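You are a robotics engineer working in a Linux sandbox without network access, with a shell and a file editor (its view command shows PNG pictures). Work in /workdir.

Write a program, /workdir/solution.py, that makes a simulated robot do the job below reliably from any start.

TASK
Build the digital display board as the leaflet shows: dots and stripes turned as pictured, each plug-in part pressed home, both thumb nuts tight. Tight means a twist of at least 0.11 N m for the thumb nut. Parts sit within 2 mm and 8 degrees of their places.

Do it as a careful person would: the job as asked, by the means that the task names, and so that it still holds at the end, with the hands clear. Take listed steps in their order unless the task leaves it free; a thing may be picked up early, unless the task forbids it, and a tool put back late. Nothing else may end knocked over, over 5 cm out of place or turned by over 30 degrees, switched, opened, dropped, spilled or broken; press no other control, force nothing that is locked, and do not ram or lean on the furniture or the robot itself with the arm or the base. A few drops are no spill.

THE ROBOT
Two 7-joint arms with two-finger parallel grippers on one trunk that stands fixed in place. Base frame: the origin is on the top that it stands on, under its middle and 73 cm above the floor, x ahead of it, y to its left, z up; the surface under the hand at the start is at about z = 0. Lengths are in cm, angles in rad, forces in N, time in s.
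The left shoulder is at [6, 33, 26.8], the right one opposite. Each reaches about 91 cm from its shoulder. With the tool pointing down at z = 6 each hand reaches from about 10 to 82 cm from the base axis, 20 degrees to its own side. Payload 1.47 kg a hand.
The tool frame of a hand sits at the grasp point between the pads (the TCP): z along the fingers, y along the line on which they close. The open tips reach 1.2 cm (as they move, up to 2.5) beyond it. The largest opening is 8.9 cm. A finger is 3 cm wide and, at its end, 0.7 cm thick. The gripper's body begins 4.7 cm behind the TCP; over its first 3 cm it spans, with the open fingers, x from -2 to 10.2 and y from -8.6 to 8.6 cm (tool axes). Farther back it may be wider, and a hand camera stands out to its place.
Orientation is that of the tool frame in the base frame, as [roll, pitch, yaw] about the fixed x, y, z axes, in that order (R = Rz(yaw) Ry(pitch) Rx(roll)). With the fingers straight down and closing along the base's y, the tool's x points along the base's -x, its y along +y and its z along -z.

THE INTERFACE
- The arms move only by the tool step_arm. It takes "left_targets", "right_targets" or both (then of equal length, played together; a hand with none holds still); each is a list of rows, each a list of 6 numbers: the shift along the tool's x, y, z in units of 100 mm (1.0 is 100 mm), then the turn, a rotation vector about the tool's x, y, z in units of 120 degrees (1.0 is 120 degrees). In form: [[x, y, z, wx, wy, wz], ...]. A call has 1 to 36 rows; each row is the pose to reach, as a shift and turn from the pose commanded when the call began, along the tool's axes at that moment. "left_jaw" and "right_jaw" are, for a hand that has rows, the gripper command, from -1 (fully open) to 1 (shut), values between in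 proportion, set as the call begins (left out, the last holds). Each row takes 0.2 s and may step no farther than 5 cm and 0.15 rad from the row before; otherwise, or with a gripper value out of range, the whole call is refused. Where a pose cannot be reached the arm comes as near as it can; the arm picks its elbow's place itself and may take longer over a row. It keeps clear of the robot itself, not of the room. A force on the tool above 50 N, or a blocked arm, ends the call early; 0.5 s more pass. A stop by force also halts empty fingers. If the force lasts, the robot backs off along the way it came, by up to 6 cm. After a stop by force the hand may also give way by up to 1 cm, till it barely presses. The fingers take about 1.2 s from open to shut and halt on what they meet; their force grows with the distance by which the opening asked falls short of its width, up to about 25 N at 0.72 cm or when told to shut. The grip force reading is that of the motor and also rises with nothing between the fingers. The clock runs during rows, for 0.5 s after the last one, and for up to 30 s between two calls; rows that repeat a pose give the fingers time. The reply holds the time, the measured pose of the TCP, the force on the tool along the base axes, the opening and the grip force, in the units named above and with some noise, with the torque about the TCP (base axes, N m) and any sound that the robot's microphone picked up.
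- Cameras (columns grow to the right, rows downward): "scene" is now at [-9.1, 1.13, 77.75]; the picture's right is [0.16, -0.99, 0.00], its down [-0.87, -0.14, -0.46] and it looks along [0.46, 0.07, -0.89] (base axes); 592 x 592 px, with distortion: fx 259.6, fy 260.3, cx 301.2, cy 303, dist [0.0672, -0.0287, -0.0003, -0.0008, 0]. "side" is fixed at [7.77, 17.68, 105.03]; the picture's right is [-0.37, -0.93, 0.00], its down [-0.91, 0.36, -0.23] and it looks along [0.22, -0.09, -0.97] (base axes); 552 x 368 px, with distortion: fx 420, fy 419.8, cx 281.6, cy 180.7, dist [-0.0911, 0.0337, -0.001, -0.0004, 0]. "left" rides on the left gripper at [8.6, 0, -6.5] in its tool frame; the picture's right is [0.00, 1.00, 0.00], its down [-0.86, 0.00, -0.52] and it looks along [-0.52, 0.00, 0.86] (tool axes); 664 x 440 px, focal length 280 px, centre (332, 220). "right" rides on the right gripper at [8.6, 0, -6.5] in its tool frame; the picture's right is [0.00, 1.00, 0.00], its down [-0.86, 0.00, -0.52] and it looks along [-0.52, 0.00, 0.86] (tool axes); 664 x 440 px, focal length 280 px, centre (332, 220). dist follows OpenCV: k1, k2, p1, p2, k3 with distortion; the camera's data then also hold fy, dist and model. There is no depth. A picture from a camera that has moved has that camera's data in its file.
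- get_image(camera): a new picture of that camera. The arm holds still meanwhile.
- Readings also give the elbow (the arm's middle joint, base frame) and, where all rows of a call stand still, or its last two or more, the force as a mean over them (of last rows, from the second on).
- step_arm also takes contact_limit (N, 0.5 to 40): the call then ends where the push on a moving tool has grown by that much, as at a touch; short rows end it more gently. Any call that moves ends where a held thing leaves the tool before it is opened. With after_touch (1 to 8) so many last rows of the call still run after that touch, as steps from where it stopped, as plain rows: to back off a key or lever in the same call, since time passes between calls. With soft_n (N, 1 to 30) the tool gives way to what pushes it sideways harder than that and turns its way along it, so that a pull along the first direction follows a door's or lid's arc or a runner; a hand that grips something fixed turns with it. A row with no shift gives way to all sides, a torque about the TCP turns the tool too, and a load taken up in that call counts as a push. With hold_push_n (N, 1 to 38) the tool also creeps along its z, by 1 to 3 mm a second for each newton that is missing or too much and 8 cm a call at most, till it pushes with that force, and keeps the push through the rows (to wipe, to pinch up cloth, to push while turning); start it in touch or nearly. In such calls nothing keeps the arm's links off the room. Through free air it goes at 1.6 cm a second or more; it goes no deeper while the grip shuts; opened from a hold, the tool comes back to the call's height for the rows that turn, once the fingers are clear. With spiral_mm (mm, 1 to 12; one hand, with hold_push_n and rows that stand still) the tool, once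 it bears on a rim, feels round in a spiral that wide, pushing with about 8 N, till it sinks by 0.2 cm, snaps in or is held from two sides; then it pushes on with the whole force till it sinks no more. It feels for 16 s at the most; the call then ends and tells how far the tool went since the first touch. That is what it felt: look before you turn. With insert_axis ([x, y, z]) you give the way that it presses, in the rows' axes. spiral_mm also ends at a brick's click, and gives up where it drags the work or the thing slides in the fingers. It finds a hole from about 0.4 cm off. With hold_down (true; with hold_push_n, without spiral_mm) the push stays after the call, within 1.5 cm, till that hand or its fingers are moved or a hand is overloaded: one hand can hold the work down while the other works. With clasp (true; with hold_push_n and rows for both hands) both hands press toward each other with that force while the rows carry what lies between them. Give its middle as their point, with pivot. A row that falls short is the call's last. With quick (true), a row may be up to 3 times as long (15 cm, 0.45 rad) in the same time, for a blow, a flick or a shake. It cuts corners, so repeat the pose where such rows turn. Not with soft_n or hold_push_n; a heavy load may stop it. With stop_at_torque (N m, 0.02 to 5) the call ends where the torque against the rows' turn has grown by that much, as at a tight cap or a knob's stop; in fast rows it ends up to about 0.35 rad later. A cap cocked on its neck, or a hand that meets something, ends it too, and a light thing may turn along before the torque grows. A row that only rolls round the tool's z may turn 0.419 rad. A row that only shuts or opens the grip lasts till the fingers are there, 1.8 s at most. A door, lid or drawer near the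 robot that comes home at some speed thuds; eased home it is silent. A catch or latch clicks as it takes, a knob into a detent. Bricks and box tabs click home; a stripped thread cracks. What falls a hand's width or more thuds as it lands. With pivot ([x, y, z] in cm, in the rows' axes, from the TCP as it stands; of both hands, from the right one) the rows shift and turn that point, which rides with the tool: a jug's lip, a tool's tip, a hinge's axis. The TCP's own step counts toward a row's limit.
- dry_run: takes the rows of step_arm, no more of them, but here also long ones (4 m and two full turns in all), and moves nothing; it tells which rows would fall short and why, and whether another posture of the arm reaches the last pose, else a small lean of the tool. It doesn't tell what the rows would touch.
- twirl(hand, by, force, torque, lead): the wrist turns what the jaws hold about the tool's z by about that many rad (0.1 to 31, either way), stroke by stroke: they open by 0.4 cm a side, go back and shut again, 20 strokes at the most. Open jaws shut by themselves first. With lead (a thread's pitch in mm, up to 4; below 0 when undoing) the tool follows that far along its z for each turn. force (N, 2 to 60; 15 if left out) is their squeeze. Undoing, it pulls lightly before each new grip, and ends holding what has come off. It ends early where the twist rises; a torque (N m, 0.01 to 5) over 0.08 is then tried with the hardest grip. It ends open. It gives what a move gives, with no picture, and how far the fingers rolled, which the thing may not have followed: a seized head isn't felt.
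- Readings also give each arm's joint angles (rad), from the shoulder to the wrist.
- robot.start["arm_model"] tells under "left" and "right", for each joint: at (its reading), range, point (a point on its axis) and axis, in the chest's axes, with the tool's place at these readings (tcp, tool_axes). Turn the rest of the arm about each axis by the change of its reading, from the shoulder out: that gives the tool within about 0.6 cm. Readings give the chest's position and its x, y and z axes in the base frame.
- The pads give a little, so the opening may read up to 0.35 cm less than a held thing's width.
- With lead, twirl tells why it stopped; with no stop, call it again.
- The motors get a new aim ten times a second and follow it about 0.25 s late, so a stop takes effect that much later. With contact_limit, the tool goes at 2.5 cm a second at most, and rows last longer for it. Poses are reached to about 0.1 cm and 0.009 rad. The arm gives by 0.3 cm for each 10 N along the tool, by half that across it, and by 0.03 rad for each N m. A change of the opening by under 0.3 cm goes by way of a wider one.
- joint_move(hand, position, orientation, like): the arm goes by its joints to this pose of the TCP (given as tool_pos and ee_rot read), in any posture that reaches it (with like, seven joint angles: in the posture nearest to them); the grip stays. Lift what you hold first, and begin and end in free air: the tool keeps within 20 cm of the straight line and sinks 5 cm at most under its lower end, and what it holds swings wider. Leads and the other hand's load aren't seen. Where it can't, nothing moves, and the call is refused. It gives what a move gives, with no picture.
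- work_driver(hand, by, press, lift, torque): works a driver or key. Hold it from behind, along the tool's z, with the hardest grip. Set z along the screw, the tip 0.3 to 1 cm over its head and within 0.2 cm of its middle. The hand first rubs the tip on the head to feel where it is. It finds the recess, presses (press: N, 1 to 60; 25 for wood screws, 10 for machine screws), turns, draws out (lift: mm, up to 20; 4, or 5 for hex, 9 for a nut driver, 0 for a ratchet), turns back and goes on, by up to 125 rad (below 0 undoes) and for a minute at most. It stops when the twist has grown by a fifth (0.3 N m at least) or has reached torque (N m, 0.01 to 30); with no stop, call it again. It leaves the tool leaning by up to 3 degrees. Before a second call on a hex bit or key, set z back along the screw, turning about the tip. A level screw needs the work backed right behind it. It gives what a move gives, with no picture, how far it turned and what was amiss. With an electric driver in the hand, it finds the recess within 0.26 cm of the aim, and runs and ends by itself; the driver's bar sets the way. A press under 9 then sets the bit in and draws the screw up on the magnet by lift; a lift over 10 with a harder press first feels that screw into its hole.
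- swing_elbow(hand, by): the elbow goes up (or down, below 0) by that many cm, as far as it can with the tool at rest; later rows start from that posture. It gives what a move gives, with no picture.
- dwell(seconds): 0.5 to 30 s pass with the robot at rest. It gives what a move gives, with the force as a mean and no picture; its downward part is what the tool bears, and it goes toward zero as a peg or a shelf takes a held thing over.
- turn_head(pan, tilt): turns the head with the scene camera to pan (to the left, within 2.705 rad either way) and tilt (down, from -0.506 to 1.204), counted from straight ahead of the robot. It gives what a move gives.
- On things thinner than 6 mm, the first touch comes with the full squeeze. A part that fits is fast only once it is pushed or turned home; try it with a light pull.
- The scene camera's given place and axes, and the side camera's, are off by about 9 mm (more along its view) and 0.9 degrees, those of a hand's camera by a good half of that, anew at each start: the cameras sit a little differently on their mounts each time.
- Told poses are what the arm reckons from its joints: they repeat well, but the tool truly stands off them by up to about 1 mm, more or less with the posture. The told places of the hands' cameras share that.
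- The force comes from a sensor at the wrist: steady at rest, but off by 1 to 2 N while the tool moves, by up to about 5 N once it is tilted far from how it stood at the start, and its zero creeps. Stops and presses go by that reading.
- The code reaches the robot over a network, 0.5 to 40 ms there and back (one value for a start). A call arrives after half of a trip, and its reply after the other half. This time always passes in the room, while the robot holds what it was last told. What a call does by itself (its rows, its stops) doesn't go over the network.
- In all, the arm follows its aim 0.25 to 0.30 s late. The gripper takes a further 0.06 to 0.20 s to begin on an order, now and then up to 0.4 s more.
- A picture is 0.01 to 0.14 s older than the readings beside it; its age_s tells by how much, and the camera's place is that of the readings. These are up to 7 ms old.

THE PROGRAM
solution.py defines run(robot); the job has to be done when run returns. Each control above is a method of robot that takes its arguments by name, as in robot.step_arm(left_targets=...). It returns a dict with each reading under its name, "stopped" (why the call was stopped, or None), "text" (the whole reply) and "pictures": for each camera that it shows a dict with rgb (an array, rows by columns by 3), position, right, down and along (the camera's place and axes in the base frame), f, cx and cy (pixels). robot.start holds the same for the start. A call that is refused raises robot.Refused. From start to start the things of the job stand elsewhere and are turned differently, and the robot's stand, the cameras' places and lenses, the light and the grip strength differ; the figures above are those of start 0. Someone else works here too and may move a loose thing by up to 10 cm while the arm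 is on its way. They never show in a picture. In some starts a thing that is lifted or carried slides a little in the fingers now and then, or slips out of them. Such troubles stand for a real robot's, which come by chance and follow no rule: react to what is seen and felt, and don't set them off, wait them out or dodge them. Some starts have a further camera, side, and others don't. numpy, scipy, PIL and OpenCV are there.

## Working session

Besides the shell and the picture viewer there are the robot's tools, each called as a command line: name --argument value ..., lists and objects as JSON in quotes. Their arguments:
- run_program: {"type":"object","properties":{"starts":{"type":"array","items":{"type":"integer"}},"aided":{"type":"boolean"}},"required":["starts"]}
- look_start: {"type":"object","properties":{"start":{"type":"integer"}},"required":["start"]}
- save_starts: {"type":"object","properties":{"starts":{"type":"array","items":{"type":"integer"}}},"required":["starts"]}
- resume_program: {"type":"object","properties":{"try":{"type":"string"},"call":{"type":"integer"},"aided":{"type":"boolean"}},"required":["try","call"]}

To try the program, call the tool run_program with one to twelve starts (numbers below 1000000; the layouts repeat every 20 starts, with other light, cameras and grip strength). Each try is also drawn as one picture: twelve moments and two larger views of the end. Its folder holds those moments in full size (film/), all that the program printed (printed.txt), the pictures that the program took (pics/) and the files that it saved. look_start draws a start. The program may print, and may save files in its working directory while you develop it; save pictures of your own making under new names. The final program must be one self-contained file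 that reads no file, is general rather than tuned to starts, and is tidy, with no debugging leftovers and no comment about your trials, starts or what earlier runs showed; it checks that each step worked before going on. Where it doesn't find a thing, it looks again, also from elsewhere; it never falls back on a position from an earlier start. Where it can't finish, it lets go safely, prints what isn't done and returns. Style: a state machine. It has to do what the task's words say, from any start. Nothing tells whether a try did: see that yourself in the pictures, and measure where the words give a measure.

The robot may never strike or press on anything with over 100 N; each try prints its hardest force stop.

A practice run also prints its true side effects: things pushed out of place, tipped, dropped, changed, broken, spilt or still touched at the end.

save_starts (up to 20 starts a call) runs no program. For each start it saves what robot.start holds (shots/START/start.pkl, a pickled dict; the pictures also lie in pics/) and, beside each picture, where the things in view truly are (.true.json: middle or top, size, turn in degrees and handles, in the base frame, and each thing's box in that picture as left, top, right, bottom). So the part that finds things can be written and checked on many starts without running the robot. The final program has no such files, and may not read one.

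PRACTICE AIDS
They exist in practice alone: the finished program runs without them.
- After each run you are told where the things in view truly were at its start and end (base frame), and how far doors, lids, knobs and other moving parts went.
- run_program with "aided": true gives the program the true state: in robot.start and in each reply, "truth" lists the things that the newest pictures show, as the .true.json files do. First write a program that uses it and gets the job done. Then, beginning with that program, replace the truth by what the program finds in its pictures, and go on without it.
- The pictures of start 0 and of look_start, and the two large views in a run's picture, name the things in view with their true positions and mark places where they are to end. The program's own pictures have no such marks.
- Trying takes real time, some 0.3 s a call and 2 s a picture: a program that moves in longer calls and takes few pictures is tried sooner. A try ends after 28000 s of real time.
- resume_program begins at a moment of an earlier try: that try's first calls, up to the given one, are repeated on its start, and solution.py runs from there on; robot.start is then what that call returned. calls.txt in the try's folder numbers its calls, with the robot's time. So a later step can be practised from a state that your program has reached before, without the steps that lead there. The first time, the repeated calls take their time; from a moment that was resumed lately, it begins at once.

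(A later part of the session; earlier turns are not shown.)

run_program --starts '[500,501,502,503,505,506,507,509,512,513,514,518]' --aided true

```text
start 500: the program ran to its end; ended at 858 s after 502 calls; force stops 0; side effects: none; picture: runs/048_start500/film.png
truly, at the start (base frame, cm): coin cell middle [29.8, -28.6, 2.0], turned -90.0 degrees; white spacer middle [18.3, 11.7, 0.9], turned -7.0 degrees; red window pane middle [38.8, -23.2, 2.1], turned -90.0 degrees; digit module middle [40.1, 38.7, 0.7], turned 132.0 degrees; digit module middle [30.6, 32.3, 1.8], turned 131.0 degrees; digit module middle [31.3, 44.1, 0.7], turned 129.0 degrees; digit module middle [22.3, 16.5, 0.7], turned 103.0 degrees; colon module middle [46.2, 40.4, 0.7], turned 153.0 degrees; long chip middle [19.3, 21.4, 0.5], turned -153.0 degrees; short chip middle [44.6, 12.5, 0.5], turned 86.0 degrees; blue capacitor middle [25.1, 36.6, 0.7], turned -178.0 degrees; brown capacitor middle [23.9, 9.3, 0.5], turned 118.0 degrees; orange relay middle [31.7, 37.8, 1.0], turned 57.0 degrees; buzzer module middle [45.2, 5.3, 0.8], turned -37.0 degrees; white fuse middle [29.7, -23.7, 2.0], turned -90.0 degrees; red button cap middle [45.7, -14.6, 0.5], turned 132.0 degrees
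truly, at the end (base frame, cm): coin cell middle [29.8, -28.6, 2.0], turned -90.0 degrees; white spacer middle [18.3, 11.7, 0.9], turned -7.0 degrees; white spacer middle [11.2, -3.2, 0.9], turned -91.0 degrees; red window pane middle [20.5, 5.5, 2.1], turned -90.0 degrees; digit module middle [40.1, 38.7, 0.7], turned 132.0 degrees; digit module middle [30.6, 32.3, 1.8], turned 131.0 degrees; digit module middle [31.3, 44.1, 0.7], turned 129.0 degrees; digit module middle [22.3, 16.5, 0.7], turned 103.0 degrees; colon module middle [46.2, 40.4, 0.7], turned 153.0 degrees; long chip middle [19.3, 21.4, 0.5], turned -153.0 degrees; short chip middle [44.6, 12.5, 0.5], turned 86.0 degrees; blue capacitor middle [31.8, -1.2, 3.0], turned -90.0 degrees; brown capacitor middle [31.8, -4.5, 2.7], turned -88.0 degrees; orange relay middle [31.7, 37.8, 1.0], turned 57.0 degrees; buzzer module middle [45.2, 5.3, 0.8], turned -37.0 degrees; white fuse middle [28.7, 2.1, 2.4], turned -90.0 degrees
k 5 pane
fuse error -0.14
spiral True
pane: the part slipped out of the fingers
pane: no pane is in sight
pane: no pane is in sight
pane: no pane is in sight
pane: no pane is in sight
pane: no pane is in sight
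Not done: pane, digit 1, digit 2, digit 3, digit 4, colon, long chip, short chip, buzzer, relay, cell, red cap, yellow cap, left spacer, right spacer, left nut, right nut
t 858.3 pics 113 cpu 165 MB 399

start 501: the program ran to its end; ended at 1000 s after 567 calls; force stops 0; side effects: none; picture: runs/048_start501/film.png
truly, at the start (base frame, cm): coin cell middle [24.8, -33.6, 2.0], turned -90.0 degrees; white spacer middle [26.0, -38.9, 0.9], turned -79.0 degrees; white spacer middle [29.4, -42.0, 0.9], turned 77.0 degrees; red window pane middle [33.8, -28.3, 2.1], turned -90.0 degrees; digit module middle [34.1, 33.9, 0.7], turned 66.0 degrees; digit module middle [40.3, 33.0, 0.7], turned -16.0 degrees; digit module middle [40.5, -4.2, 0.7], turned -143.0 degrees; digit module middle [20.7, 24.7, 0.8], turned 116.0 degrees; colon module middle [23.4, 10.5, 0.7], turned -121.0 degrees; long chip middle [35.5, 11.7, 0.8], turned -37.0 degrees; short chip middle [17.5, -8.7, 0.5], turned 46.0 degrees; blue capacitor middle [17.3, 10.0, 0.6], turned 128.0 degrees; brown capacitor middle [14.5, 20.2, 0.5], turned -10.0 degrees; orange relay middle [43.6, 21.7, 1.0], turned 55.0 degrees; buzzer module middle [18.5, 16.6, 0.8], turned 12.0 degrees; white fuse middle [24.7, -28.7, 2.0], turned -90.0 degrees
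truly, at the end (base frame, cm): coin cell middle [24.8, -33.6, 2.0], turned -90.0 degrees; white spacer middle [26.0, -38.9, 0.9], turned -79.0 degrees; white spacer middle [29.4, -42.0, 0.9], turned 77.0 degrees; red window pane middle [33.8, -28.3, 2.1], turned -90.0 degrees; digit module middle [34.1, 33.9, 0.7], turned 66.0 degrees; digit module middle [40.3, 33.0, 0.7], turned -16.0 degrees; digit module middle [40.5, -4.2, 0.7], turned -143.0 degrees; digit module middle [20.7, 24.6, 0.7], turned 114.0 degrees; colon module middle [23.4, 10.5, 0.7], turned -121.0 degrees; long chip middle [35.5, 11.7, 0.8], turned -37.0 degrees; short chip middle [17.5, -8.7, 0.5], turned 46.0 degrees; blue capacitor middle [26.8, -6.2, 3.0], turned -89.0 degrees; brown capacitor middle [26.8, -9.6, 2.7], turned -91.0 degrees; orange relay middle [43.6, 21.7, 1.0], turned 55.0 degrees; buzzer module middle [23.7, 0.6, 2.4], turned 90.0 degrees; white fuse middle [23.7, -2.9, 2.5], turned -90.0 degrees
k 6 buzzer
fuse error 0.22
spiral True
brown capacitor: the right arm finds no free way to [16.2 17.8  7.7]
blue capacitor: the fingers met something on their way down
blue capacitor: the fingers met something on their way down
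blue capacitor: the left arm finds no free way to [17.7 13.3  7.3]
buzzer: the part slipped out of the fingers
Not done: digit 1, digit 2, digit 3, digit 4, colon, long chip, short chip, relay, cell, red cap, yellow cap, left spacer, right spacer, pane, left nut, right nut
t 999.8 pics 92 cpu 178 MB 399

start 502: the program ran to its end; ended at 1267 s after 771 calls; force stops 0; side effects: none; picture: runs/048_start502/film.png
truly, at the start (base frame, cm): coin cell middle [19.8, -38.6, 2.0], turned -90.0 degrees; white spacer middle [33.5, -9.0, 0.9], turned -105.0 degrees; white spacer middle [33.6, -20.2, 0.9], turned -118.0 degrees; red window pane middle [28.8, -33.3, 2.1], turned -90.0 degrees; digit module middle [11.8, 13.6, 0.7], turned -40.0 degrees; digit module middle [32.7, 10.0, 0.9], turned -173.0 degrees; digit module middle [23.8, 14.2, 1.8], turned -176.0 degrees; digit module middle [30.5, 29.4, 0.7], turned 174.0 degrees; colon module middle [17.5, 32.2, 0.7], turned -112.0 degrees; long chip middle [39.4, 18.7, 0.5], turned -15.0 degrees; short chip middle [13.3, 6.9, 0.5], turned -94.0 degrees; blue capacitor middle [25.1, 28.1, 0.7], turned 84.0 degrees; brown capacitor middle [19.0, -22.3, 0.5], turned 62.0 degrees; orange relay middle [14.3, 19.2, 0.8], turned 59.0 degrees; buzzer module middle [35.5, 4.1, 0.8], turned 94.0 degrees; white fuse middle [19.7, -33.7, 2.0], turned -90.0 degrees
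truly, at the end (base frame, cm): coin cell middle [19.8, -38.6, 2.0], turned -90.0 degrees; white spacer middle [33.5, -9.0, 0.9], turned -105.0 degrees; white spacer middle [33.6, -20.2, 0.9], turned -118.0 degrees; red window pane middle [36.8, -14.1, 2.9], turned 179.0 degrees; digit module middle [11.8, 13.6, 0.7], turned -40.0 degrees; digit module middle [32.7, 10.0, 0.9], turned -173.0 degrees; digit module middle [23.8, 14.2, 1.8], turned -176.0 degrees; digit module middle [30.5, 29.4, 0.7], turned 174.0 degrees; colon module middle [17.5, 32.2, 0.7], turned -112.0 degrees; long chip middle [39.4, 18.7, 0.5], turned -15.0 degrees; short chip middle [13.3, 6.9, 0.5], turned -94.0 degrees; blue capacitor middle [21.8, -11.2, 3.0], turned -89.0 degrees; brown capacitor middle [21.8, -14.5, 2.7], turned -89.0 degrees; orange relay middle [14.3, 19.2, 0.8], turned 59.0 degrees; buzzer module middle [35.5, 4.1, 0.8], turned 94.0 degrees; white fuse middle [18.7, -7.8, 2.4], turned 90.0 degrees
k 8 pane
fuse error 0.14
pane: the part slipped out of the fingers
pane: no pane is in sight
pane: no pane is in sight
pane: no pane is in sight
pane: no pane is in sight
pane: no pane is in sight
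Not done: pane, digit 1, digit 2, digit 3, digit 4, colon, long chip, short chip, buzzer, relay, cell, red cap, yellow cap, left spacer, right spacer, left nut, right nut
t 1266.6 pics 130 cpu 197 MB 410

start 503: the program ran to its end; ended at 689 s after 417 calls; force stops 0; side effects: none; picture: runs/048_start503/film.png
truly, at the start (base frame, cm): coin cell middle [19.5, -40.9, 2.0], turned -93.0 degrees; white spacer middle [41.9, -26.2, 0.9], turned 58.0 degrees; white spacer middle [40.0, -31.4, 0.9], turned -131.0 degrees; red window pane middle [28.8, -36.0, 2.1], turned -93.0 degrees; digit module middle [28.1, 21.8, 1.8], turned -40.0 degrees; digit module middle [43.0, -0.4, 0.7], turned -9.0 degrees; digit module middle [21.4, 4.2, 0.7], turned 91.0 degrees; digit module middle [22.2, -4.5, 0.7], turned -155.0 degrees; colon module middle [43.3, 6.1, 0.7], turned -29.0 degrees; long chip middle [36.5, 36.1, 0.5], turned 41.0 degrees; short chip middle [13.2, 16.9, 0.5], turned -46.0 degrees; blue capacitor middle [24.1, 11.1, 0.6], turned 75.0 degrees; brown capacitor middle [42.9, 12.3, 0.5], turned 97.0 degrees; orange relay middle [22.9, 26.4, 1.0], turned 29.0 degrees; buzzer module middle [46.2, -18.1, 0.8], turned 142.0 degrees; white fuse middle [19.7, -36.0, 2.0], turned -93.0 degrees
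truly, at the end (base frame, cm): coin cell middle [19.5, -40.9, 2.0], turned -93.0 degrees; white spacer middle [41.9, -26.2, 0.9], turned 58.0 degrees; white spacer middle [40.0, -31.4, 0.9], turned -131.0 degrees; red window pane middle [28.8, -36.0, 2.1], turned -93.0 degrees; digit module middle [28.1, 21.8, 1.8], turned -40.0 degrees; digit module middle [43.0, -0.4, 0.7], turned -9.0 degrees; digit module middle [21.4, 4.2, 0.7], turned 91.0 degrees; digit module middle [22.2, -4.5, 0.7], turned -155.0 degrees; colon module middle [43.3, 6.1, 0.7], turned -29.0 degrees; long chip middle [36.5, 36.1, 0.5], turned 41.0 degrees; short chip middle [13.2, 16.9, 0.5], turned -46.0 degrees; blue capacitor middle [31.8, -11.1, 3.0], turned -90.0 degrees; brown capacitor middle [31.8, -14.6, 2.7], turned -90.0 degrees; orange relay middle [22.9, 26.4, 1.0], turned 29.0 degrees; buzzer module middle [28.7, -4.4, 2.4], turned -88.0 degrees; white fuse middle [28.7, -7.8, 2.4], turned 90.0 degrees
k 6 buzzer
fuse error 0.22
spiral True
buzzer: the part slipped out of the fingers
Not done: digit 1, digit 2, digit 3, digit 4, colon, long chip, short chip, relay, cell, red cap, yellow cap, left spacer, right spacer, pane, left nut, right nut
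t 688.6 pics 68 cpu 88 MB 400

start 505: the program ran to its end; ended at 1064 s after 591 calls; force stops 0; side effects: none; picture: runs/048_start505/film.png
truly, at the start (base frame, cm): coin cell middle [22.6, -29.4, 2.0], turned -69.0 degrees; white spacer middle [18.1, -36.8, 0.9], turned -73.0 degrees; white spacer middle [48.0, 3.1, 0.9], turned 129.0 degrees; red window pane middle [29.2, -21.2, 2.1], turned -69.0 degrees; digit module middle [43.6, 20.0, 0.7], turned 5.0 degrees; digit module middle [29.1, 43.2, 0.7], turned 87.0 degrees; digit module middle [43.3, 33.8, 0.7], turned -101.0 degrees; digit module middle [31.4, 16.5, 0.7], turned -107.0 degrees; colon module middle [21.5, 27.5, 0.7], turned -127.0 degrees; long chip middle [23.0, 6.4, 0.5], turned -21.0 degrees; short chip middle [44.1, 29.0, 0.5], turned 158.0 degrees; blue capacitor middle [27.1, 25.8, 1.4], turned -101.0 degrees; brown capacitor middle [44.8, 43.0, 0.5], turned -25.0 degrees; orange relay middle [41.3, 15.4, 1.0], turned -16.0 degrees; buzzer module middle [42.6, -2.5, 0.8], turned -96.0 degrees; white fuse middle [20.8, -24.8, 2.0], turned -69.0 degrees
truly, at the end (base frame, cm): coin cell middle [22.6, -29.4, 2.0], turned -69.0 degrees; white spacer middle [18.1, -36.8, 0.9], turned -73.0 degrees; white spacer middle [48.0, 3.1, 0.9], turned 129.0 degrees; red window pane middle [36.9, -8.1, 3.6], turned 90.0 degrees; digit module middle [43.6, 20.0, 0.7], turned 5.0 degrees; digit module middle [29.1, 43.2, 0.7], turned 87.0 degrees; digit module middle [43.3, 33.8, 0.7], turned -101.0 degrees; digit module middle [31.4, 16.5, 0.7], turned -107.0 degrees; colon module middle [21.5, 27.5, 0.7], turned -127.0 degrees; long chip middle [23.0, 6.4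, 0.5], turned -21.0 degrees; short chip middle [44.1, 29.0, 0.5], turned 158.0 degrees; blue capacitor middle [31.8, -1.2, 3.0], turned -90.0 degrees; brown capacitor middle [31.8, -4.5, 2.7], turned -90.0 degrees; orange relay middle [41.3, 15.4, 1.0], turned -16.0 degrees; buzzer module middle [42.6, -2.5, 0.8], turned -96.0 degrees; white fuse middle [28.7, 2.1, 2.4], turned -90.0 degrees
k 2 pane
fuse error 0.22
spiral True
brown capacitor: the left arm finds no free way to [30.3 -3.3  8.2]
pane: the part slipped out of the fingers
pane: no pane is in sight
pane: no pane is in sight
pane: no pane is in sight
pane: no pane is in sight
pane: no pane is in sight
Not done: pane, digit 1, digit 2, digit 3, digit 4, colon, long chip, short chip, buzzer, relay, cell, red cap, yellow cap, left spacer, right spacer, left nut, right nut
t 1063.8 pics 129 cpu 220 MB 409

start 506: the program ran to its end; ended at 1111 s after 628 calls; force stops 0; side effects: none; picture: runs/048_start506/film.png
truly, at the start (base frame, cm): coin cell middle [29.8, -33.6, 2.0], turned -90.0 degrees; white spacer middle [43.3, 9.0, 0.9], turned 133.0 degrees; white spacer middle [13.9, -10.0, 0.9], turned 32.0 degrees; red window pane middle [38.8, -28.3, 2.1], turned -90.0 degrees; digit module middle [22.2, 12.5, 0.7], turned -121.0 degrees; digit module middle [23.6, 21.4, 0.7], turned 125.0 degrees; digit module middle [38.5, 35.2, 0.7], turned -8.0 degrees; digit module middle [28.0, -15.5, 0.7], turned 74.0 degrees; colon module middle [43.6, 24.8, 0.7], turned -50.0 degrees; long chip middle [46.9, -0.4, 0.5], turned -134.0 degrees; short chip middle [21.4, 0.3, 0.5], turned -93.0 degrees; blue capacitor middle [45.3, 30.4, 0.6], turned 48.0 degrees; brown capacitor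 middle [25.9, 26.9, 0.5], turned 158.0 degrees; orange relay middle [34.4, 33.7, 1.0], turned -178.0 degrees; buzzer module middle [45.4, 4.8, 0.8], turned -146.0 degrees; white fuse middle [29.7, -28.7, 2.0], turned -90.0 degrees
truly, at the end (base frame, cm): coin cell middle [29.8, -33.7, 2.0], turned -90.0 degrees; white spacer middle [43.3, 9.0, 0.9], turned 133.0 degrees; white spacer middle [13.9, -10.0, 0.9], turned 32.0 degrees; red window pane middle [38.8, -28.3, 2.1], turned -90.0 degrees; digit module middle [22.2, 12.5, 0.7], turned -121.0 degrees; digit module middle [23.6, 21.4, 0.7], turned 125.0 degrees; digit module middle [38.5, 35.2, 0.7], turned -8.0 degrees; digit module middle [28.0, -15.9, 0.7], turned 74.0 degrees; colon module middle [43.6, 24.8, 0.7], turned -50.0 degrees; long chip middle [46.9, -0.4, 0.5], turned -134.0 degrees; short chip middle [21.4, 0.3, 0.5], turned -93.0 degrees; blue capacitor middle [31.8, -6.2, 3.0], turned -90.0 degrees; brown capacitor middle [31.8, -9.6, 2.7], turned -91.0 degrees; orange relay middle [34.4, 33.7, 1.0], turned -178.0 degrees; buzzer module middle [45.4, 4.8, 0.8], turned -146.0 degrees; white fuse middle [28.7, -3.0, 2.4], turned 90.0 degrees
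k 10 red cap
fuse error 0.22
spiral True
blue capacitor: the part slipped out of the fingers
red cap: the part slipped out of the fingers
Not done: digit 1, digit 2, digit 3, digit 4, colon, long chip, short chip, buzzer, relay, cell, yellow cap, left spacer, right spacer, pane, left nut, right nut
t 1110.8 pics 103 cpu 146 MB 399

start 507: the program ran to its end; ended at 935 s after 516 calls; force stops 0; side effects: none; picture: runs/048_start507/film.png
truly, at the start (base frame, cm): coin cell middle [23.7, -41.9, 2.0], turned -89.0 degrees; white spacer middle [35.2, -13.9, 0.9], turned 10.0 degrees; white spacer middle [6.9, -8.7, 0.9], turned -138.0 degrees; red window pane middle [32.6, -36.4, 2.1], turned -89.0 degrees; digit module middle [33.8, 13.5, 0.7], turned 98.0 degrees; digit module middle [17.0, 5.5, 0.7], turned -70.0 degrees; digit module middle [34.4, 21.5, 0.7], turned -37.0 degrees; digit module middle [16.0, 11.2, 0.7], turned -173.0 degrees; colon module middle [28.9, 7.1, 0.7], turned 94.0 degrees; long chip middle [7.5, 15.1, 0.5], turned 107.0 degrees; short chip middle [13.6, 26.1, 0.5], turned -12.0 degrees; blue capacitor middle [32.9, 6.7, 0.7], turned -76.0 degrees; brown capacitor middle [34.9, -20.4, 0.5], turned 106.0 degrees; orange relay middle [19.6, 25.4, 2.0], turned -158.0 degrees; buzzer module middle [21.3, -19.7, 0.8], turned 22.0 degrees; white fuse middle [23.6, -37.0, 2.0], turned -89.0 degrees
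truly, at the end (base frame, cm): coin cell middle [23.7, -41.9, 2.0], turned -89.0 degrees; white spacer middle [35.2, -13.9, 0.9], turned 10.0 degrees; white spacer middle [6.9, -8.7, 0.9], turned -138.0 degrees; red window pane middle [32.6, -36.4, 2.1], turned -89.0 degrees; digit module middle [33.8, 13.5, 0.7], turned 98.0 degrees; digit module middle [17.0, 5.5, 0.7], turned -70.0 degrees; digit module middle [34.4, 21.5, 0.7], turned -37.0 degrees; digit module middle [16.0, 11.2, 0.7], turned -173.0 degrees; colon module middle [28.9, 7.1, 0.7], turned 94.0 degrees; long chip middle [7.5, 15.1, 0.5], turned 107.0 degrees; short chip middle [13.6, 26.1, 0.5], turned -12.0 degrees; blue capacitor middle [21.8, -11.1, 3.0], turned -90.0 degrees; brown capacitor middle [21.8, -14.6, 2.7], turned -88.0 degrees; orange relay middle [19.6, 25.4, 2.0], turned -158.0 degrees; buzzer module middle [21.3, -19.7, 0.8], turned 22.0 degrees; white fuse middle [18.7, -7.9, 2.4], turned 90.0 degrees
k 10 red cap
fuse error 0.22
brown capacitor: the left arm finds no free way to [27.8 35.5  7.5]
brown capacitor: the left arm finds no free way to [15.6 14.7  7.6]
red cap: the part slipped out of the fingers
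Not done: digit 1, digit 2, digit 3, digit 4, colon, long chip, short chip, buzzer, relay, cell, yellow cap, left spacer, right spacer, pane, left nut, right nut
t 935.4 pics 80 cpu 147 MB 400

start 509: the program ran to its end; ended at 775 s after 430 calls; force stops 0; side effects: none; picture: runs/048_start509/film.png
truly, at the start (base frame, cm): coin cell middle [20.9, -34.0, 2.0], turned -93.0 degrees; white spacer middle [37.4, 10.8, 0.9], turned -37.0 degrees; white spacer middle [16.4, -5.4, 0.9], turned 61.0 degrees; red window pane middle [30.2, -29.1, 2.1], turned -93.0 degrees; digit module middle [17.8, 22.2, 0.7], turned 6.0 degrees; digit module middle [20.1, 28.0, 0.7], turned -102.0 degrees; digit module middle [40.8, 24.1, 0.7], turned 13.0 degrees; digit module middle [27.4, 29.4, 1.8], turned -24.0 degrees; colon module middle [39.2, 17.6, 0.7], turned -52.0 degrees; long chip middle [17.1, 8.9, 0.5], turned 5.0 degrees; short chip middle [19.1, -1.8, 0.5], turned -22.0 degrees; blue capacitor middle [34.6, 39.7, 0.7], turned -151.0 degrees; brown capacitor middle [38.4, -2.8, 0.5], turned -90.0 degrees; orange relay middle [24.6, 36.5, 1.0], turned -69.0 degrees; buzzer module middle [28.3, 13.5, 1.8], turned -70.0 degrees; white fuse middle [21.1, -29.1, 2.0], turned -93.0 degrees
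truly, at the end (base frame, cm): coin cell middle [20.9, -34.0, 2.0], turned -93.0 degrees; white spacer middle [37.4, 10.8, 0.9], turned -37.0 degrees; white spacer middle [16.4, -5.4, 0.9], turned 61.0 degrees; red window pane middle [39.6, -3.7, 0.4], turned -127.0 degrees; digit module middle [17.8, 22.2, 0.7], turned 6.0 degrees; digit module middle [20.1, 28.0, 0.7], turned -102.0 degrees; digit module middle [40.8, 24.1, 0.7], turned 13.0 degrees; digit module middle [27.4, 29.4, 1.8], turned -24.0 degrees; colon module middle [39.2, 17.6, 0.7], turned -52.0 degrees; long chip middle [17.1, 8.9, 0.5], turned 5.0 degrees; short chip middle [19.1, -1.8, 0.5], turned -22.0 degrees; blue capacitor middle [26.8, -6.2, 3.0], turned -89.0 degrees; brown capacitor middle [26.8, -9.6, 2.7], turned -91.0 degrees; orange relay middle [24.6, 36.5, 1.0], turned -69.0 degrees; buzzer module middle [28.3, 13.5, 1.8], turned -70.0 degrees; white fuse middle [23.7, -2.9, 2.4], turned 90.0 degrees
k 2 pane
fuse error 0.22
spiral False
shift 0.25 True
pane: the part slipped out of the fingers
pane: the part slipped out of the fingers
pane is flat
Not done: pane, digit 1, digit 2, digit 3, digit 4, colon, long chip, short chip, buzzer, relay, cell, red cap, yellow cap, left spacer, right spacer, left nut, right nut
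t 775.1 pics 74 cpu 118 MB 400

start 512: the program ran to its end; ended at 1081 s after 629 calls; force stops 0; side effects: none; picture: runs/048_start512/film.png
truly, at the start (base frame, cm): coin cell middle [17.8, -36.1, 2.0], turned -94.0 degrees; white spacer middle [32.5, -41.9, 0.9], turned 9.0 degrees; white spacer middle [14.4, -16.2, 0.9], turned -32.0 degrees; red window pane middle [27.1, -31.3, 2.1], turned -94.0 degrees; digit module middle [15.1, 13.5, 0.7], turned 79.0 degrees; digit module middle [34.2, 13.3, 0.7], turned -18.0 degrees; digit module middle [22.0, 26.2, 1.8], turned -148.0 degrees; digit module middle [17.6, 32.0, 1.2], turned -118.0 degrees; colon module middle [22.4, 14.0, 1.5], turned -178.0 degrees; long chip middle [22.4, 41.4, 0.5], turned 177.0 degrees; short chip middle [32.8, 5.3, 0.5], turned 67.0 degrees; blue capacitor middle [26.8, 28.9, 1.6], turned -26.0 degrees; orange relay middle [11.3, 20.8, 1.0], turned 69.0 degrees; buzzer module middle [13.2, -10.6, 0.8], turned -51.0 degrees; white fuse middle [18.0, -31.2, 2.0], turned -94.0 degrees; red button cap middle [36.6, 2.6, 0.5], turned 6.0 degrees
truly, at the end (base frame, cm): coin cell middle [17.8, -36.1, 2.0], turned -94.0 degrees; white spacer middle [32.5, -41.9, 0.9], turned 9.0 degrees; white spacer middle [14.4, -16.2, 0.9], turned -32.0 degrees; red window pane middle [27.1, -31.3, 2.1], turned -94.0 degrees; digit module middle [15.1, 13.5, 0.7], turned 79.0 degrees; digit module middle [34.2, 13.3, 0.7], turned -18.0 degrees; digit module middle [22.0, 26.2, 1.8], turned -148.0 degrees; digit module middle [17.7, 32.0, 1.2], turned -118.0 degrees; colon module middle [22.4, 14.0, 1.5], turned -178.0 degrees; long chip middle [22.4, 41.4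, 0.5], turned 177.0 degrees; short chip middle [32.8, 5.3, 0.5], turned 67.0 degrees; blue capacitor middle [21.8, -6.2, 3.0], turned -91.0 degrees; brown capacitor middle [21.8, -9.6, 2.7], turned -89.0 degrees; orange relay middle [11.3, 20.8, 1.0], turned 69.0 degrees; buzzer module middle [18.7, 0.7, 2.4], turned 90.0 degrees; white fuse middle [18.7, -2.9, 2.4], turned -90.0 degrees
k 6 buzzer
fuse error 0.22
spiral True
blue capacitor: the left arm did not take its posture: None
blue capacitor: no blue capacitor is in sight
buzzer: the pins point the wrong way for this grip
buzzer: the part slipped out of the fingers
Not done: digit 1, digit 2, digit 3, digit 4, colon, long chip, short chip, relay, cell, red cap, yellow cap, left spacer, right spacer, pane, left nut, right nut
t 1081.0 pics 110 cpu 179 MB 409

start 513: the program ran to its end; ended at 711 s after 441 calls; force stops 0; side effects: none; picture: runs/048_start513/film.png
truly, at the start (base frame, cm): coin cell middle [29.7, -42.3, 2.0], turned -96.0 degrees; white spacer middle [25.0, -43.5, 0.9], turned 173.0 degrees; white spacer middle [24.0, -37.0, 0.9], turned 86.0 degrees; red window pane middle [39.2, -38.0, 2.1], turned -96.0 degrees; digit module middle [43.2, -0.1, 0.7], turned 116.0 degrees; digit module middle [22.0, -11.0, 0.7], turned 119.0 degrees; digit module middle [23.5, 22.7, 0.7], turned 108.0 degrees; digit module middle [25.4, 11.4, 0.7], turned 12.0 degrees; colon module middle [43.0, 9.6, 0.7], turned -8.0 degrees; long chip middle [40.6, 24.5, 0.5], turned -175.0 degrees; short chip middle [29.0, 20.7, 1.5], turned 159.0 degrees; blue capacitor middle [45.1, 21.0, 0.7], turned -162.0 degrees; brown capacitor middle [22.4, 4.4, 0.5], turned -87.0 degrees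; orange relay middle [36.9, 0.1, 1.0], turned 79.0 degrees; buzzer module middle [46.3, -5.1, 0.8], turned -11.0 degrees; white fuse middle [30.2, -37.5, 2.0], turned -96.0 degrees
truly, at the end (base frame, cm): coin cell middle [29.7, -42.3, 2.0], turned -96.0 degrees; white spacer middle [25.0, -43.5, 0.9], turned 173.0 degrees; white spacer middle [24.0, -37.0, 0.9], turned 86.0 degrees; red window pane middle [39.2, -38.0, 2.1], turned -96.0 degrees; digit module middle [43.2, -0.1, 0.7], turned 116.0 degrees; digit module middle [22.0, -11.0, 0.7], turned 119.0 degrees; digit module middle [23.5, 22.7, 0.7], turned 108.0 degrees; digit module middle [25.4, 11.4, 0.7], turned 12.0 degrees; colon module middle [43.0, 9.6, 0.7], turned -8.0 degrees; long chip middle [40.6, 24.5, 0.5], turned -175.0 degrees; short chip middle [29.0, 20.7, 1.5], turned 159.0 degrees; blue capacitor middle [31.8, -16.1, 3.0], turned -94.0 degrees; brown capacitor middle [31.8, -19.5, 2.7], turned -89.0 degrees; orange relay middle [36.9, 0.1, 1.0], turned 79.0 degrees; buzzer module middle [46.3, -5.1, 0.8], turned -11.0 degrees; white fuse middle [28.7, -12.9, 2.4], turned -90.0 degrees
k 4 red cap
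fuse error 0.14
red cap: the fingers shut to 0.0 cm instead of 1.3
red cap: the part slipped out of the fingers
Not done: digit 1, digit 2, digit 3, digit 4, colon, long chip, short chip, buzzer, relay, cell, yellow cap, left spacer, right spacer, pane, left nut, right nut
t 711.4 pics 76 cpu 92 MB 400

start 514: the program ran to its end; ended at 821 s after 478 calls; force stops 0; side effects: none; picture: runs/048_start514/film.png
truly, at the start (base frame, cm): white spacer middle [31.5, -24.8, 1.9], turned 108.0 degrees; red window pane middle [37.5, -25.2, 2.1], turned -86.0 degrees; digit module middle [28.2, 42.6, 0.7], turned 103.0 degrees; digit module middle [46.4, 38.4, 0.7], turned 42.0 degrees; digit module middle [42.8, 0.8, 0.7], turned 174.0 degrees; digit module middle [21.8, 35.1, 0.7], turned -31.0 degrees; colon module middle [28.8, 37.7, 0.9], turned 16.0 degrees; long chip middle [25.4, 22.8, 0.5], turned 59.0 degrees; short chip middle [20.3, 10.7, 0.5], turned 148.0 degrees; blue capacitor middle [44.0, 34.8, 0.7], turned -59.0 degrees; brown capacitor middle [22.3, 8.1, 0.5], turned -73.0 degrees; orange relay middle [31.8, 15.6, 0.8], turned 46.0 degrees; buzzer module middle [44.9, 28.1, 0.8], turned 167.0 degrees; white fuse middle [28.5, -26.4, 2.0], turned -86.0 degrees; red button cap middle [31.4, -13.2, 0.5], turned -3.0 degrees; yellow button cap middle [13.8, -20.9, 0.5], turned -37.0 degrees
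truly, at the end (base frame, cm): coin cell middle [28.9, -31.3, 2.0], turned -86.0 degrees; white spacer middle [31.5, -24.8, 1.8], turned 108.0 degrees; red window pane middle [37.5, -25.2, 2.1], turned -86.0 degrees; digit module middle [28.2, 42.6, 0.7], turned 103.0 degrees; digit module middle [46.4, 38.4, 0.7], turned 42.0 degrees; digit module middle [42.8, 0.8, 0.7], turned 174.0 degrees; digit module middle [21.8, 35.1, 0.7], turned -31.0 degrees; colon module middle [28.8, 37.7, 0.9], turned 16.0 degrees; long chip middle [25.4, 22.8, 0.5], turned 59.0 degrees; short chip middle [20.3, 10.7, 0.5], turned 148.0 degrees; blue capacitor middle [31.8, -1.2, 3.0], turned -92.0 degrees; brown capacitor middle [31.8, -4.5, 2.7], turned -91.0 degrees; orange relay middle [31.8, 15.6, 0.8], turned 46.0 degrees; buzzer module middle [44.9, 28.1, 0.8], turned 167.0 degrees; white fuse middle [28.7, 2.2, 2.4], turned -90.0 degrees; red button cap middle [28.7, -3.8, 2.5], turned -68.0 degrees
k 4 red cap
fuse error 0.14
brown capacitor: the fingers met something on their way down
red cap: the part slipped out of the fingers
Not done: digit 1, digit 2, digit 3, digit 4, colon, long chip, short chip, buzzer, relay, cell, yellow cap, left spacer, right spacer, pane, left nut, right nut
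t 820.8 pics 86 cpu 126 MB 399

start 518: the program ran to its end; ended at 957 s after 572 calls; force stops 0; side effects: none; picture: runs/048_start518/film.png
truly, at the start (base frame, cm): coin cell middle [29.8, -38.6, 2.0], turned -90.0 degrees; white spacer middle [30.2, -42.2, 1.9], turned -138.0 degrees; white spacer middle [48.0, -10.7, 0.9], turned -59.0 degrees; red window pane middle [38.8, -33.3, 2.1], turned -90.0 degrees; digit module middle [31.0, 31.6, 0.7], turned 124.0 degrees; digit module middle [21.3, 6.2, 0.7], turned -114.0 degrees; digit module middle [41.9, 3.0, 0.7], turned -12.0 degrees; digit module middle [25.5, 24.0, 0.7], turned 81.0 degrees; colon module middle [24.0, 19.4, 0.7], turned -27.0 degrees; long chip middle [34.3, 12.7, 1.5], turned 24.0 degrees; short chip middle [10.2, -0.9, 0.5], turned -177.0 degrees; blue capacitor middle [24.6, -6.1, 0.6], turned 44.0 degrees; brown capacitor middle [34.8, -22.3, 0.5], turned 179.0 degrees; orange relay middle [45.8, 16.9, 1.0], turned 114.0 degrees; buzzer module middle [47.5, 22.0, 0.8], turned -162.0 degrees; white fuse middle [29.7, -33.7, 2.0], turned -90.0 degrees
truly, at the end (base frame, cm): coin cell middle [29.8, -38.6, 2.0], turned -90.0 degrees; white spacer middle [30.2, -42.2, 1.9], turned -138.0 degrees; white spacer middle [48.0, -10.7, 0.9], turned -59.0 degrees; red window pane middle [23.6, 8.8, 2.1], turned -90.0 degrees; digit module middle [31.0, 31.6, 0.7], turned 124.0 degrees; digit module middle [21.3, 6.2, 0.7], turned -114.0 degrees; digit module middle [41.9, 3.0, 0.7], turned -12.0 degrees; digit module middle [25.5, 24.0, 0.7], turned 81.0 degrees; colon module middle [24.0, 19.4, 0.7], turned -27.0 degrees; long chip middle [34.3,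 12.7, 1.5], turned 24.0 degrees; short chip middle [10.2, -0.9, 0.5], turned -177.0 degrees; blue capacitor middle [31.7, -11.2, 3.0], turned -90.0 degrees; brown capacitor middle [31.8, -14.6, 2.7], turned -91.0 degrees; orange relay middle [45.8, 16.9, 1.0], turned 114.0 degrees; buzzer module middle [47.5, 22.0, 0.8], turned -162.0 degrees; white fuse middle [28.7, -7.8, 2.4], turned -90.0 degrees
k 8 pane
fuse error 0.14
brown capacitor: the pins point the wrong way for this grip
pane: the part slipped out of the fingers
pane: no pane is in sight
pane: no pane is in sight
pane: no pane is in sight
pane: no pane is in sight
pane: no pane is in sight
Not done: pane, digit 1, digit 2, digit 3, digit 4, colon, long chip, short chip, buzzer, relay, cell, red cap, yellow cap, left spacer, right spacer, left nut, right nut
t 956.6 pics 125 cpu 202 MB 408
```

```bash
cd /workdir; grep -n -E "SWING (0\.[2-9]|1\.|2\.)|leant|blocked|REFUSED" runs/048_*/log.txt | cut -c1-260 | head -20; grep -B8 -A2 "did not take its posture" runs/048_start512/log.txt | cut -c1-200; for s in 500 502 505 518; do echo == $s; awk '/slipped/{f=1} f' runs/048_start$s/log.txt | grep -E "^\[.*(PICK|DRAG|UNLOAD|SET_D)|^!!|  \. (review|track|load)" | cut -c1-150 | head -14; done
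```

```text
runs/048_start501/log.txt:134:   #112 197 st l13 jaw=-1.0 p=[21.07,17.34,7.28] F=[-0.1,0.1,-0.1] w=8.88   SWING 0.39 [0.04, -0.99, 1.03, 3.03, 0.96, 1.05, 2.25] -> [0.354, -0.749, 0.637, 3.075, 0.593, 0.801, 2.512]
runs/048_start501/log.txt:136:   #114 199 st l4  p=[13.3,12.9,7.25] F=[-0.2,0.2,0.0] w=8.88   SWING 0.21 [0.64, -0.85, 0.82, 3.07, 0.77, 0.9, 2.81] -> [0.803, -0.761, 0.607, 3.087, 0.574, 0.805, 2.946]
[34] call 313 ALIGN blue capacitor 
   #314 500 st l1  p=[23.47,-4.65,10.86] F=[-0.2,0.2,-0.2] w=1.68   
   #315 502 jo l0 dq=0.13 p=[24.05,-4.04,10.31] F=[-0.5,0.2,0.0] w=1.68   
   #316 503 jo l0 dq=0.26 p=[24.71,-3.64,10.02] F=[-0.3,0.3,-0.2] w=1.68   
   #317 505 jo l0 dq=0.39 p=[25.41,-3.54,9.92] F=[-0.1,0.2,-0.7] w=1.68   
   #318 506 jo l0 dq=0.52 p=[26.09,-3.83,10.16] F=[-0.3,0.1,-0.6] w=1.68   
   #319 508 jo l0 dq=0.65 p=[26.67,-4.35,10.47] F=[0.0,0.4,-0.4] w=1.68   
   #320 510 jo l0 dq=0.78 p=[27.02,-5.18,11.05] F=[-0.2,0.4,-1.1] w=1.68   
!! blue capacitor: the left arm did not take its posture: None
[35] call 320 RECOVER blue capacitor 
   #321 512 dw l0 sec=1.5 p=[27.03,-5.17,11.04] F=[-0.2,0.1,-1.0] w=1.68   
== 500
!! pane: the part slipped out of the fingers
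  . review pane -> pane [34.5  -0.35  3.  ] up 0.92 yaw 86 m 3.2 s 0.80 l 1 moved [-0.05 -0.09 -0.02]
[49] call 333 PICK pane right cost 0.1 w 4.1 gap 0.15 -90/-0/0 > -90/-0/0 seats=False at [34.4 -0.3  2.9]
  . track [-0.06  0.08  0.  ] m 1.8 s 0.71
  . load 0.4
[51] call 341 UNLOAD pane 
!! pane: no pane is in sight
!! pane: no pane is in sight
!! pane: no pane is in sight
!! pane: no pane is in sight
!! pane: no pane is in sight
!! Not done: pane, digit 1, digit 2, digit 3, digit 4, colon, long chip, short chip, buzzer, relay, cell, red cap, yellow cap, left spacer, right spac
== 502
!! pane: the part slipped out of the fingers
  . review pane -> pane [ 24.56 -10.23   3.02] up 0.92 yaw 85 m 3.0 s 0.86 l 1 moved [-0.03 -0.    0.11]
[79] call 485 PICK pane left cost 0.2 w 4.1 gap 0.15 -90/0/0 > -90/0/0 seats=False at [ 24.5 -10.2   2.9]
  . track [0.08 0.06 0.  ] m 0.3 s 0.73
  . load 0.4
[81] call 498 UNLOAD pane 
!! pane: no pane is in sight
!! pane: no pane is in sight
!! pane: no pane is in sight
!! pane: no pane is in sight
!! pane: no pane is in sight
!! Not done: pane, digit 1, digit 2, digit 3, digit 4, colon, long chip, short chip, buzzer, relay, cell, red cap, yellow cap, left spacer, right spac
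== 505
!! pane: the part slipped out of the fingers
  . review pane -> pane [33.67 -0.27  3.31] up 0.85 yaw 86 m 3.3 s 0.49 l 1 moved [-0.1   0.03 -0.1 ]
[64] call 420 PICK pane left cost 0.1 w 3.9 gap 0.15 -90/0/0 > -90/0/0 seats=False at [33.6 -0.3  3.2]
  . track [0.09 0.08 0.  ] m -0.0 s 0.53
  . review pane -> pane [33.81 -0.42  3.53] up 0.80 yaw 85 m 1.0 s 0.82 l 1 moved [ 0.14 -0.16  0.22]
[67] call 432 PICK pane left cost 0.1 w 3.7 gap 0.15 -90/0/-0 > -90/0/-0 seats=False at [33.7 -0.4  3.4]
  . track [0.11 0.07 0.  ] m -0.2 s 0.29
  . review pane -> pane [34.19 -0.53  3.45] up 0.84 yaw 85 m 1.2 s 0.77 l 1 moved [ 0.39 -0.1  -0.08]
[70] call 440 PICK pane left cost 0.1 w 3.8 gap 0.15 -90/0/0 > -90/0/0 seats=False at [34.1 -0.5  3.3]
  . track [-0.03  0.06  0.  ] m -0.0 s 0.65
  . load 0.5
[72] call 448 UNLOAD pane 
!! pane: no pane is in sight
!! pane: no pane is in sight
== 518
!! pane: the part slipped out of the fingers
  . review pane -> pane [ 34.73 -10.13   3.05] up 0.92 yaw 84 m 2.1 s 0.83 l 1 moved [-0.01  0.04  0.05]
[63] call 386 PICK pane left cost 0.2 w 4.1 gap 0.15 -90/0/-0 > -90/0/-0 seats=False at [ 34.7 -10.1   2.9]
  . track [0.02 0.   0.  ] m 1.2 s 0.59
  . load 0.7
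[65] call 397 UNLOAD pane 
!! pane: no pane is in sight
!! pane: no pane is in sight
  . review cell -> cell [ 29.79 -38.66   1.98] up 0.02 yaw -91 m 2.5 s 0.62 l 1 moved [0.05 0.07 0.04]
  . review spacer -> spacer [ 30.23 -42.21   1.85] up 1.00 yaw -8 m 5.8 s 0.68 l 0 moved [0.   0.03 0.  ]
!! pane: no pane is in sight
!! pane: no pane is in sight
!! pane: no pane is in sight
!! Not done: pane, digit 1, digit 2, digit 3, digit 4, colon, long chip, short chip, buzzer, relay, cell, red cap, yellow cap, left spacer, right spac
```

```bash
cd /workdir; grep -A22 "fuse error" runs/048_start509/log.txt | cut -c1-230 | tail -16; for s in 501 503 512 506 507 513 514; do echo == $s; awk '/(buzzer|red cap): the part slipped/{f=1} f' runs/048_start$s/log.txt | grep -E "^\[.*(PICK|DRAG|UNLOAD|SET_D)|^!!|  \. (review (buz|red)|load)" | grep -v "Not done" | cut -c1-130 | head -12; done
```

```text
   #99 182 jo l0 dq=0.04 p=[23.73,-3.14,10.87] F=[-2.3,1.0,0.1] w=0.55   
   #100 183 st l3  p=[23.71,-3.12,7.81] F=[-2.2,1.1,0.1] w=0.55   
   #101 185 st l5 lim=6 p=[23.73,-3.12,6.06] F=[-2.2,1.0,0.2] w=0.55   
   #102 pic 23 left e=[0.04 0.02 0.02] [1 0 2]
   #103 187 st l6  p=[23.61,-3.18,5.74] F=[-2.3,0.9,0.0] w=0.55   
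   #104 190 st l17 lim=9.0 p=[23.67,-3.23,5.18] F=[-1.9,0.8,-0.6] w=0.55 row 12: touch  
  . push 0.24 False
   #105 207 st l2 n=14.0 mm=4 axi=[-0.6087614290087204,2.4224574968631214e-16,0.7933533402912353] p=[23.72,-2.89,4.97] F=[-1.6,-1.6,13.1] w=0.55  the left tool went since the first touch: [0.05, 0.36, -0.18] 
   #106 208 st l3  p=[23.72,-2.75,5.55] F=[-0.6,-3.8,-0.9] w=0.55   
!! spiral False
   #107 211 st l11  p=[23.71,-3.12,5.21] F=[-1.6,2.0,2.8] w=0.55   
   #108 214 st l13 lim=14.0 p=[23.66,-3.22,5.07] F=[-1.3,0.4,1.4] w=0.55 row 10: touch heard: snap 
!! shift 0.25 True
  . spiral 0.13 [-0.02 -0.04] True
   #109 214 st l1  p=[23.67,-3.0,5.03] F=[-0.8,-1.8,-0.8] w=0.55   
   #110 215 st l2 jaw=0.78 p=[23.62,-2.92,5.04] F=[-2.2,0.9,0.2] w=1.01   
== 501
!! buzzer: the part slipped out of the fingers
  . review buzzer -> buzzer [27.26 -7.84  2.41] up 0.84 yaw 131 m 3.7 s 0.72 l 1 moved [-0.03 -0.09 -0.05]
[88] call 498 PICK buzzer left cost 0.9 w 1.9 gap 0.15 -105/0/-0 > -105/0/-0 seats=False at [26.7 -7.8  1.5]
  . load -0.1
[90] call 513 UNLOAD buzzer 
  . review buzzer -> buzzer [38.46  2.34  0.85] up 0.80 yaw 102 m 4.6 s 0.69 l 0 moved [-0.02  0.    0.  ]
[96] call 526 PICK buzzer left cost 3.9 w 1.6 gap 0.45 -151/28/9 > 15/-7/0 seats=True at [37.9  2.2  0. ]
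== 503
!! buzzer: the part slipped out of the fingers
  . review buzzer -> buzzer [ 31.   -12.88   2.31] up 0.95 yaw -101 m 2.8 s 0.57 l 1 moved [ 0.09 -0.01  0.24]
[51] call 377 PICK buzzer left cost 6.9 w 1.6 gap 0.22 116/-9/15 > -52/0/0 seats=True at [ 31.3 -12.9   1.3]
  . load 0.4
== 512
!! buzzer: the part slipped out of the fingers
  . review buzzer -> buzzer [19.85 -7.76  2.29] up 0.05 yaw -91 m 2.4 s 0.73 l 1 moved [ 0.    0.06 -0.11]
[84] call 517 PICK buzzer left cost 3.2 w 1.6 gap 0.15 180/20/-0 > 180/20/-0 seats=False at [18.8 -7.8  2.2]
  . load 0.1
[86] call 531 UNLOAD buzzer 
  . review buzzer -> buzzer [ 27.31 -17.39   0.79] up 0.03 yaw 140 m -6.4 s 0.00 l 0 moved [-0.84  1.03  0.  ]
  . review buzzer -> buzzer [ 21.25 -19.14   0.79] up -0.00 yaw -84 m 4.2 s 0.89 l 0 moved [ 0.02 -0.04 -0.  ]
[96] call 562 PICK buzzer right cost 16.2 w 1.6 gap 0.22 -174/15/0 > -140/69/9 seats=False at [ 22.3 -19.    0.8]
[98] call 569 SET_DOWN buzzer 
  . review buzzer -> buzzer [ 28.07 -43.96   0.85] up 0.80 yaw -54 m 4.8 s 0.89 l 0 moved [ 0.07  0.04 -0.  ]
[102] call 586 PICK buzzer right cost 4.0 w 1.6 gap 0.45 -157/-6/9 > 165/30/0 seats=True at [ 28.6 -43.6   0. ]
== 506
!! red cap: the part slipped out of the fingers
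  . review red cap -> red cap [30.67 -7.97  2.06] up 1.00 yaw 17 m 3.3 s 0.77 l 0 moved [-0.01  0.01  0.  ]
[82] call 486 DRAG red cap 
  . review red cap -> red cap [ 29.39 -12.13   2.06] up -1.00 yaw -28 m -4.2 s 0.20 l 0 moved [-1.28  0.34  0.  ]
  . review red cap -> red cap [30.57 -8.79  2.23] up 0.00 yaw -21 m 3.5 s 0.88 l 0 moved [ 0.02 -0.02  0.  ]
[89] call 519 PICK red cap left cost 2.8 w 1.0 gap 0.15 165/20/-0 > 165/20/-0 seats=False at [30.7 -8.4  2.2]
  . load 0.4
[91] call 532 UNLOAD red cap 
  . review red cap -> red cap [ 23.36 -15.53   0.63] up 0.00 yaw 178 m 3.7 s 0.86 l 0 moved [-0.02 -0.08  0.  ]
[97] call 554 PICK red cap left cost 17.5 w 1.3 gap 0.45 88/0/0 > -60/0/-0 seats=False at [ 23.4 -15.1   0.6]
[99] call 568 SET_DOWN red cap 
  . review red cap -> red cap [20.49 -6.52  0.63] up -0.00 yaw 32 m 3.6 s 0.88 l 0 moved [-0.01 -0.02 -0.  ]
== 507
!! red cap: the part slipped out of the fingers
  . review red cap -> red cap [ 20.71 -13.08   2.06] up 1.00 yaw 3 m 3.2 s 0.81 l 0 moved [0.05 0.   0.  ]
[75] call 461 PICK red cap left cost 5.5 w 1.3 gap 0.15 180/20/0 > 180/20/0 seats=False at [ 20.7 -13.1   1.6]
  . load 0.1
[77] call 478 UNLOAD red cap 
  . review red cap -> red cap [35.88  0.95  0.46] up 1.00 yaw 10 m 3.8 s 0.89 l 0 moved [0.02 0.01 0.  ]
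[83] call 492 PICK red cap left cost 3.0 w 1.3 gap 0.45 160/0/0 > 90/0/0 seats=True at [35.9  0.9  0. ]
== 513
!! red cap: the part slipped out of the fingers
  . review red cap -> red cap [ 30.56 -18.03   2.06] up 1.00 yaw 1 m 3.2 s 0.92 l 0 moved [ 0.02 -0.01  0.  ]
[58] call 382 PICK red cap right cost 5.6 w 1.3 gap 0.15 180/20/0 > 180/20/0 seats=False at [ 30.6 -18.    1.6]
  . load -0.2
[60] call 398 UNLOAD red cap 
  . review red cap -> red cap [ 32.94 -54.57   0.46] up 1.00 yaw -1 m 4.0 s 0.80 l 0 moved [ 0.03 -0.01  0.  ]
[66] call 421 PICK red cap right cost 2.4 w 1.3 gap 0.45 89/0/0 > 90/0/0 seats=True at [ 32.9 -54.6   0. ]
== 514
!! red cap: the part slipped out of the fingers
  . review red cap -> red cap [30.63 -3.02  2.06] up 1.00 yaw -5 m 3.0 s 0.64 l 0 moved [0.01 0.03 0.  ]
[66] call 386 DRAG red cap 
  . review red cap -> red cap [31.48 -7.21  2.06] up 1.00 yaw 0 m -5.1 s 0.11 l 0 moved [1.44 0.27 0.  ]
  . review red cap -> red cap [30.6  -2.86  2.06] up 1.00 yaw -3 m 3.4 s 0.91 l 0 moved [ 0.04 -0.    0.  ]
[73] call 410 DRAG red cap 
  . review red cap -> red cap [30.87 -3.06  2.06] up 1.00 yaw -1 m 3.0 s 0.70 l 0 moved [0.46 0.52 0.  ]
[76] call 419 PICK red cap right cost 4.2 w 1.3 gap 0.15 -60/0/0 > -60/0/0 seats=False at [30.9 -3.1  1.6]
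  . load 0.4
[78] call 427 UNLOAD red cap 
  . review red cap -> red cap [22.05 17.15  0.46] up 1.00 yaw 8 m 4.0 s 0.91 l 0 moved [ 0.02 -0.01  0.  ]
[84] call 458 PICK red cap right cost 2.4 w 1.3 gap 0.45 98/0/0 > 90/0/0 seats=True at [22.1 17.1  0. ]
```

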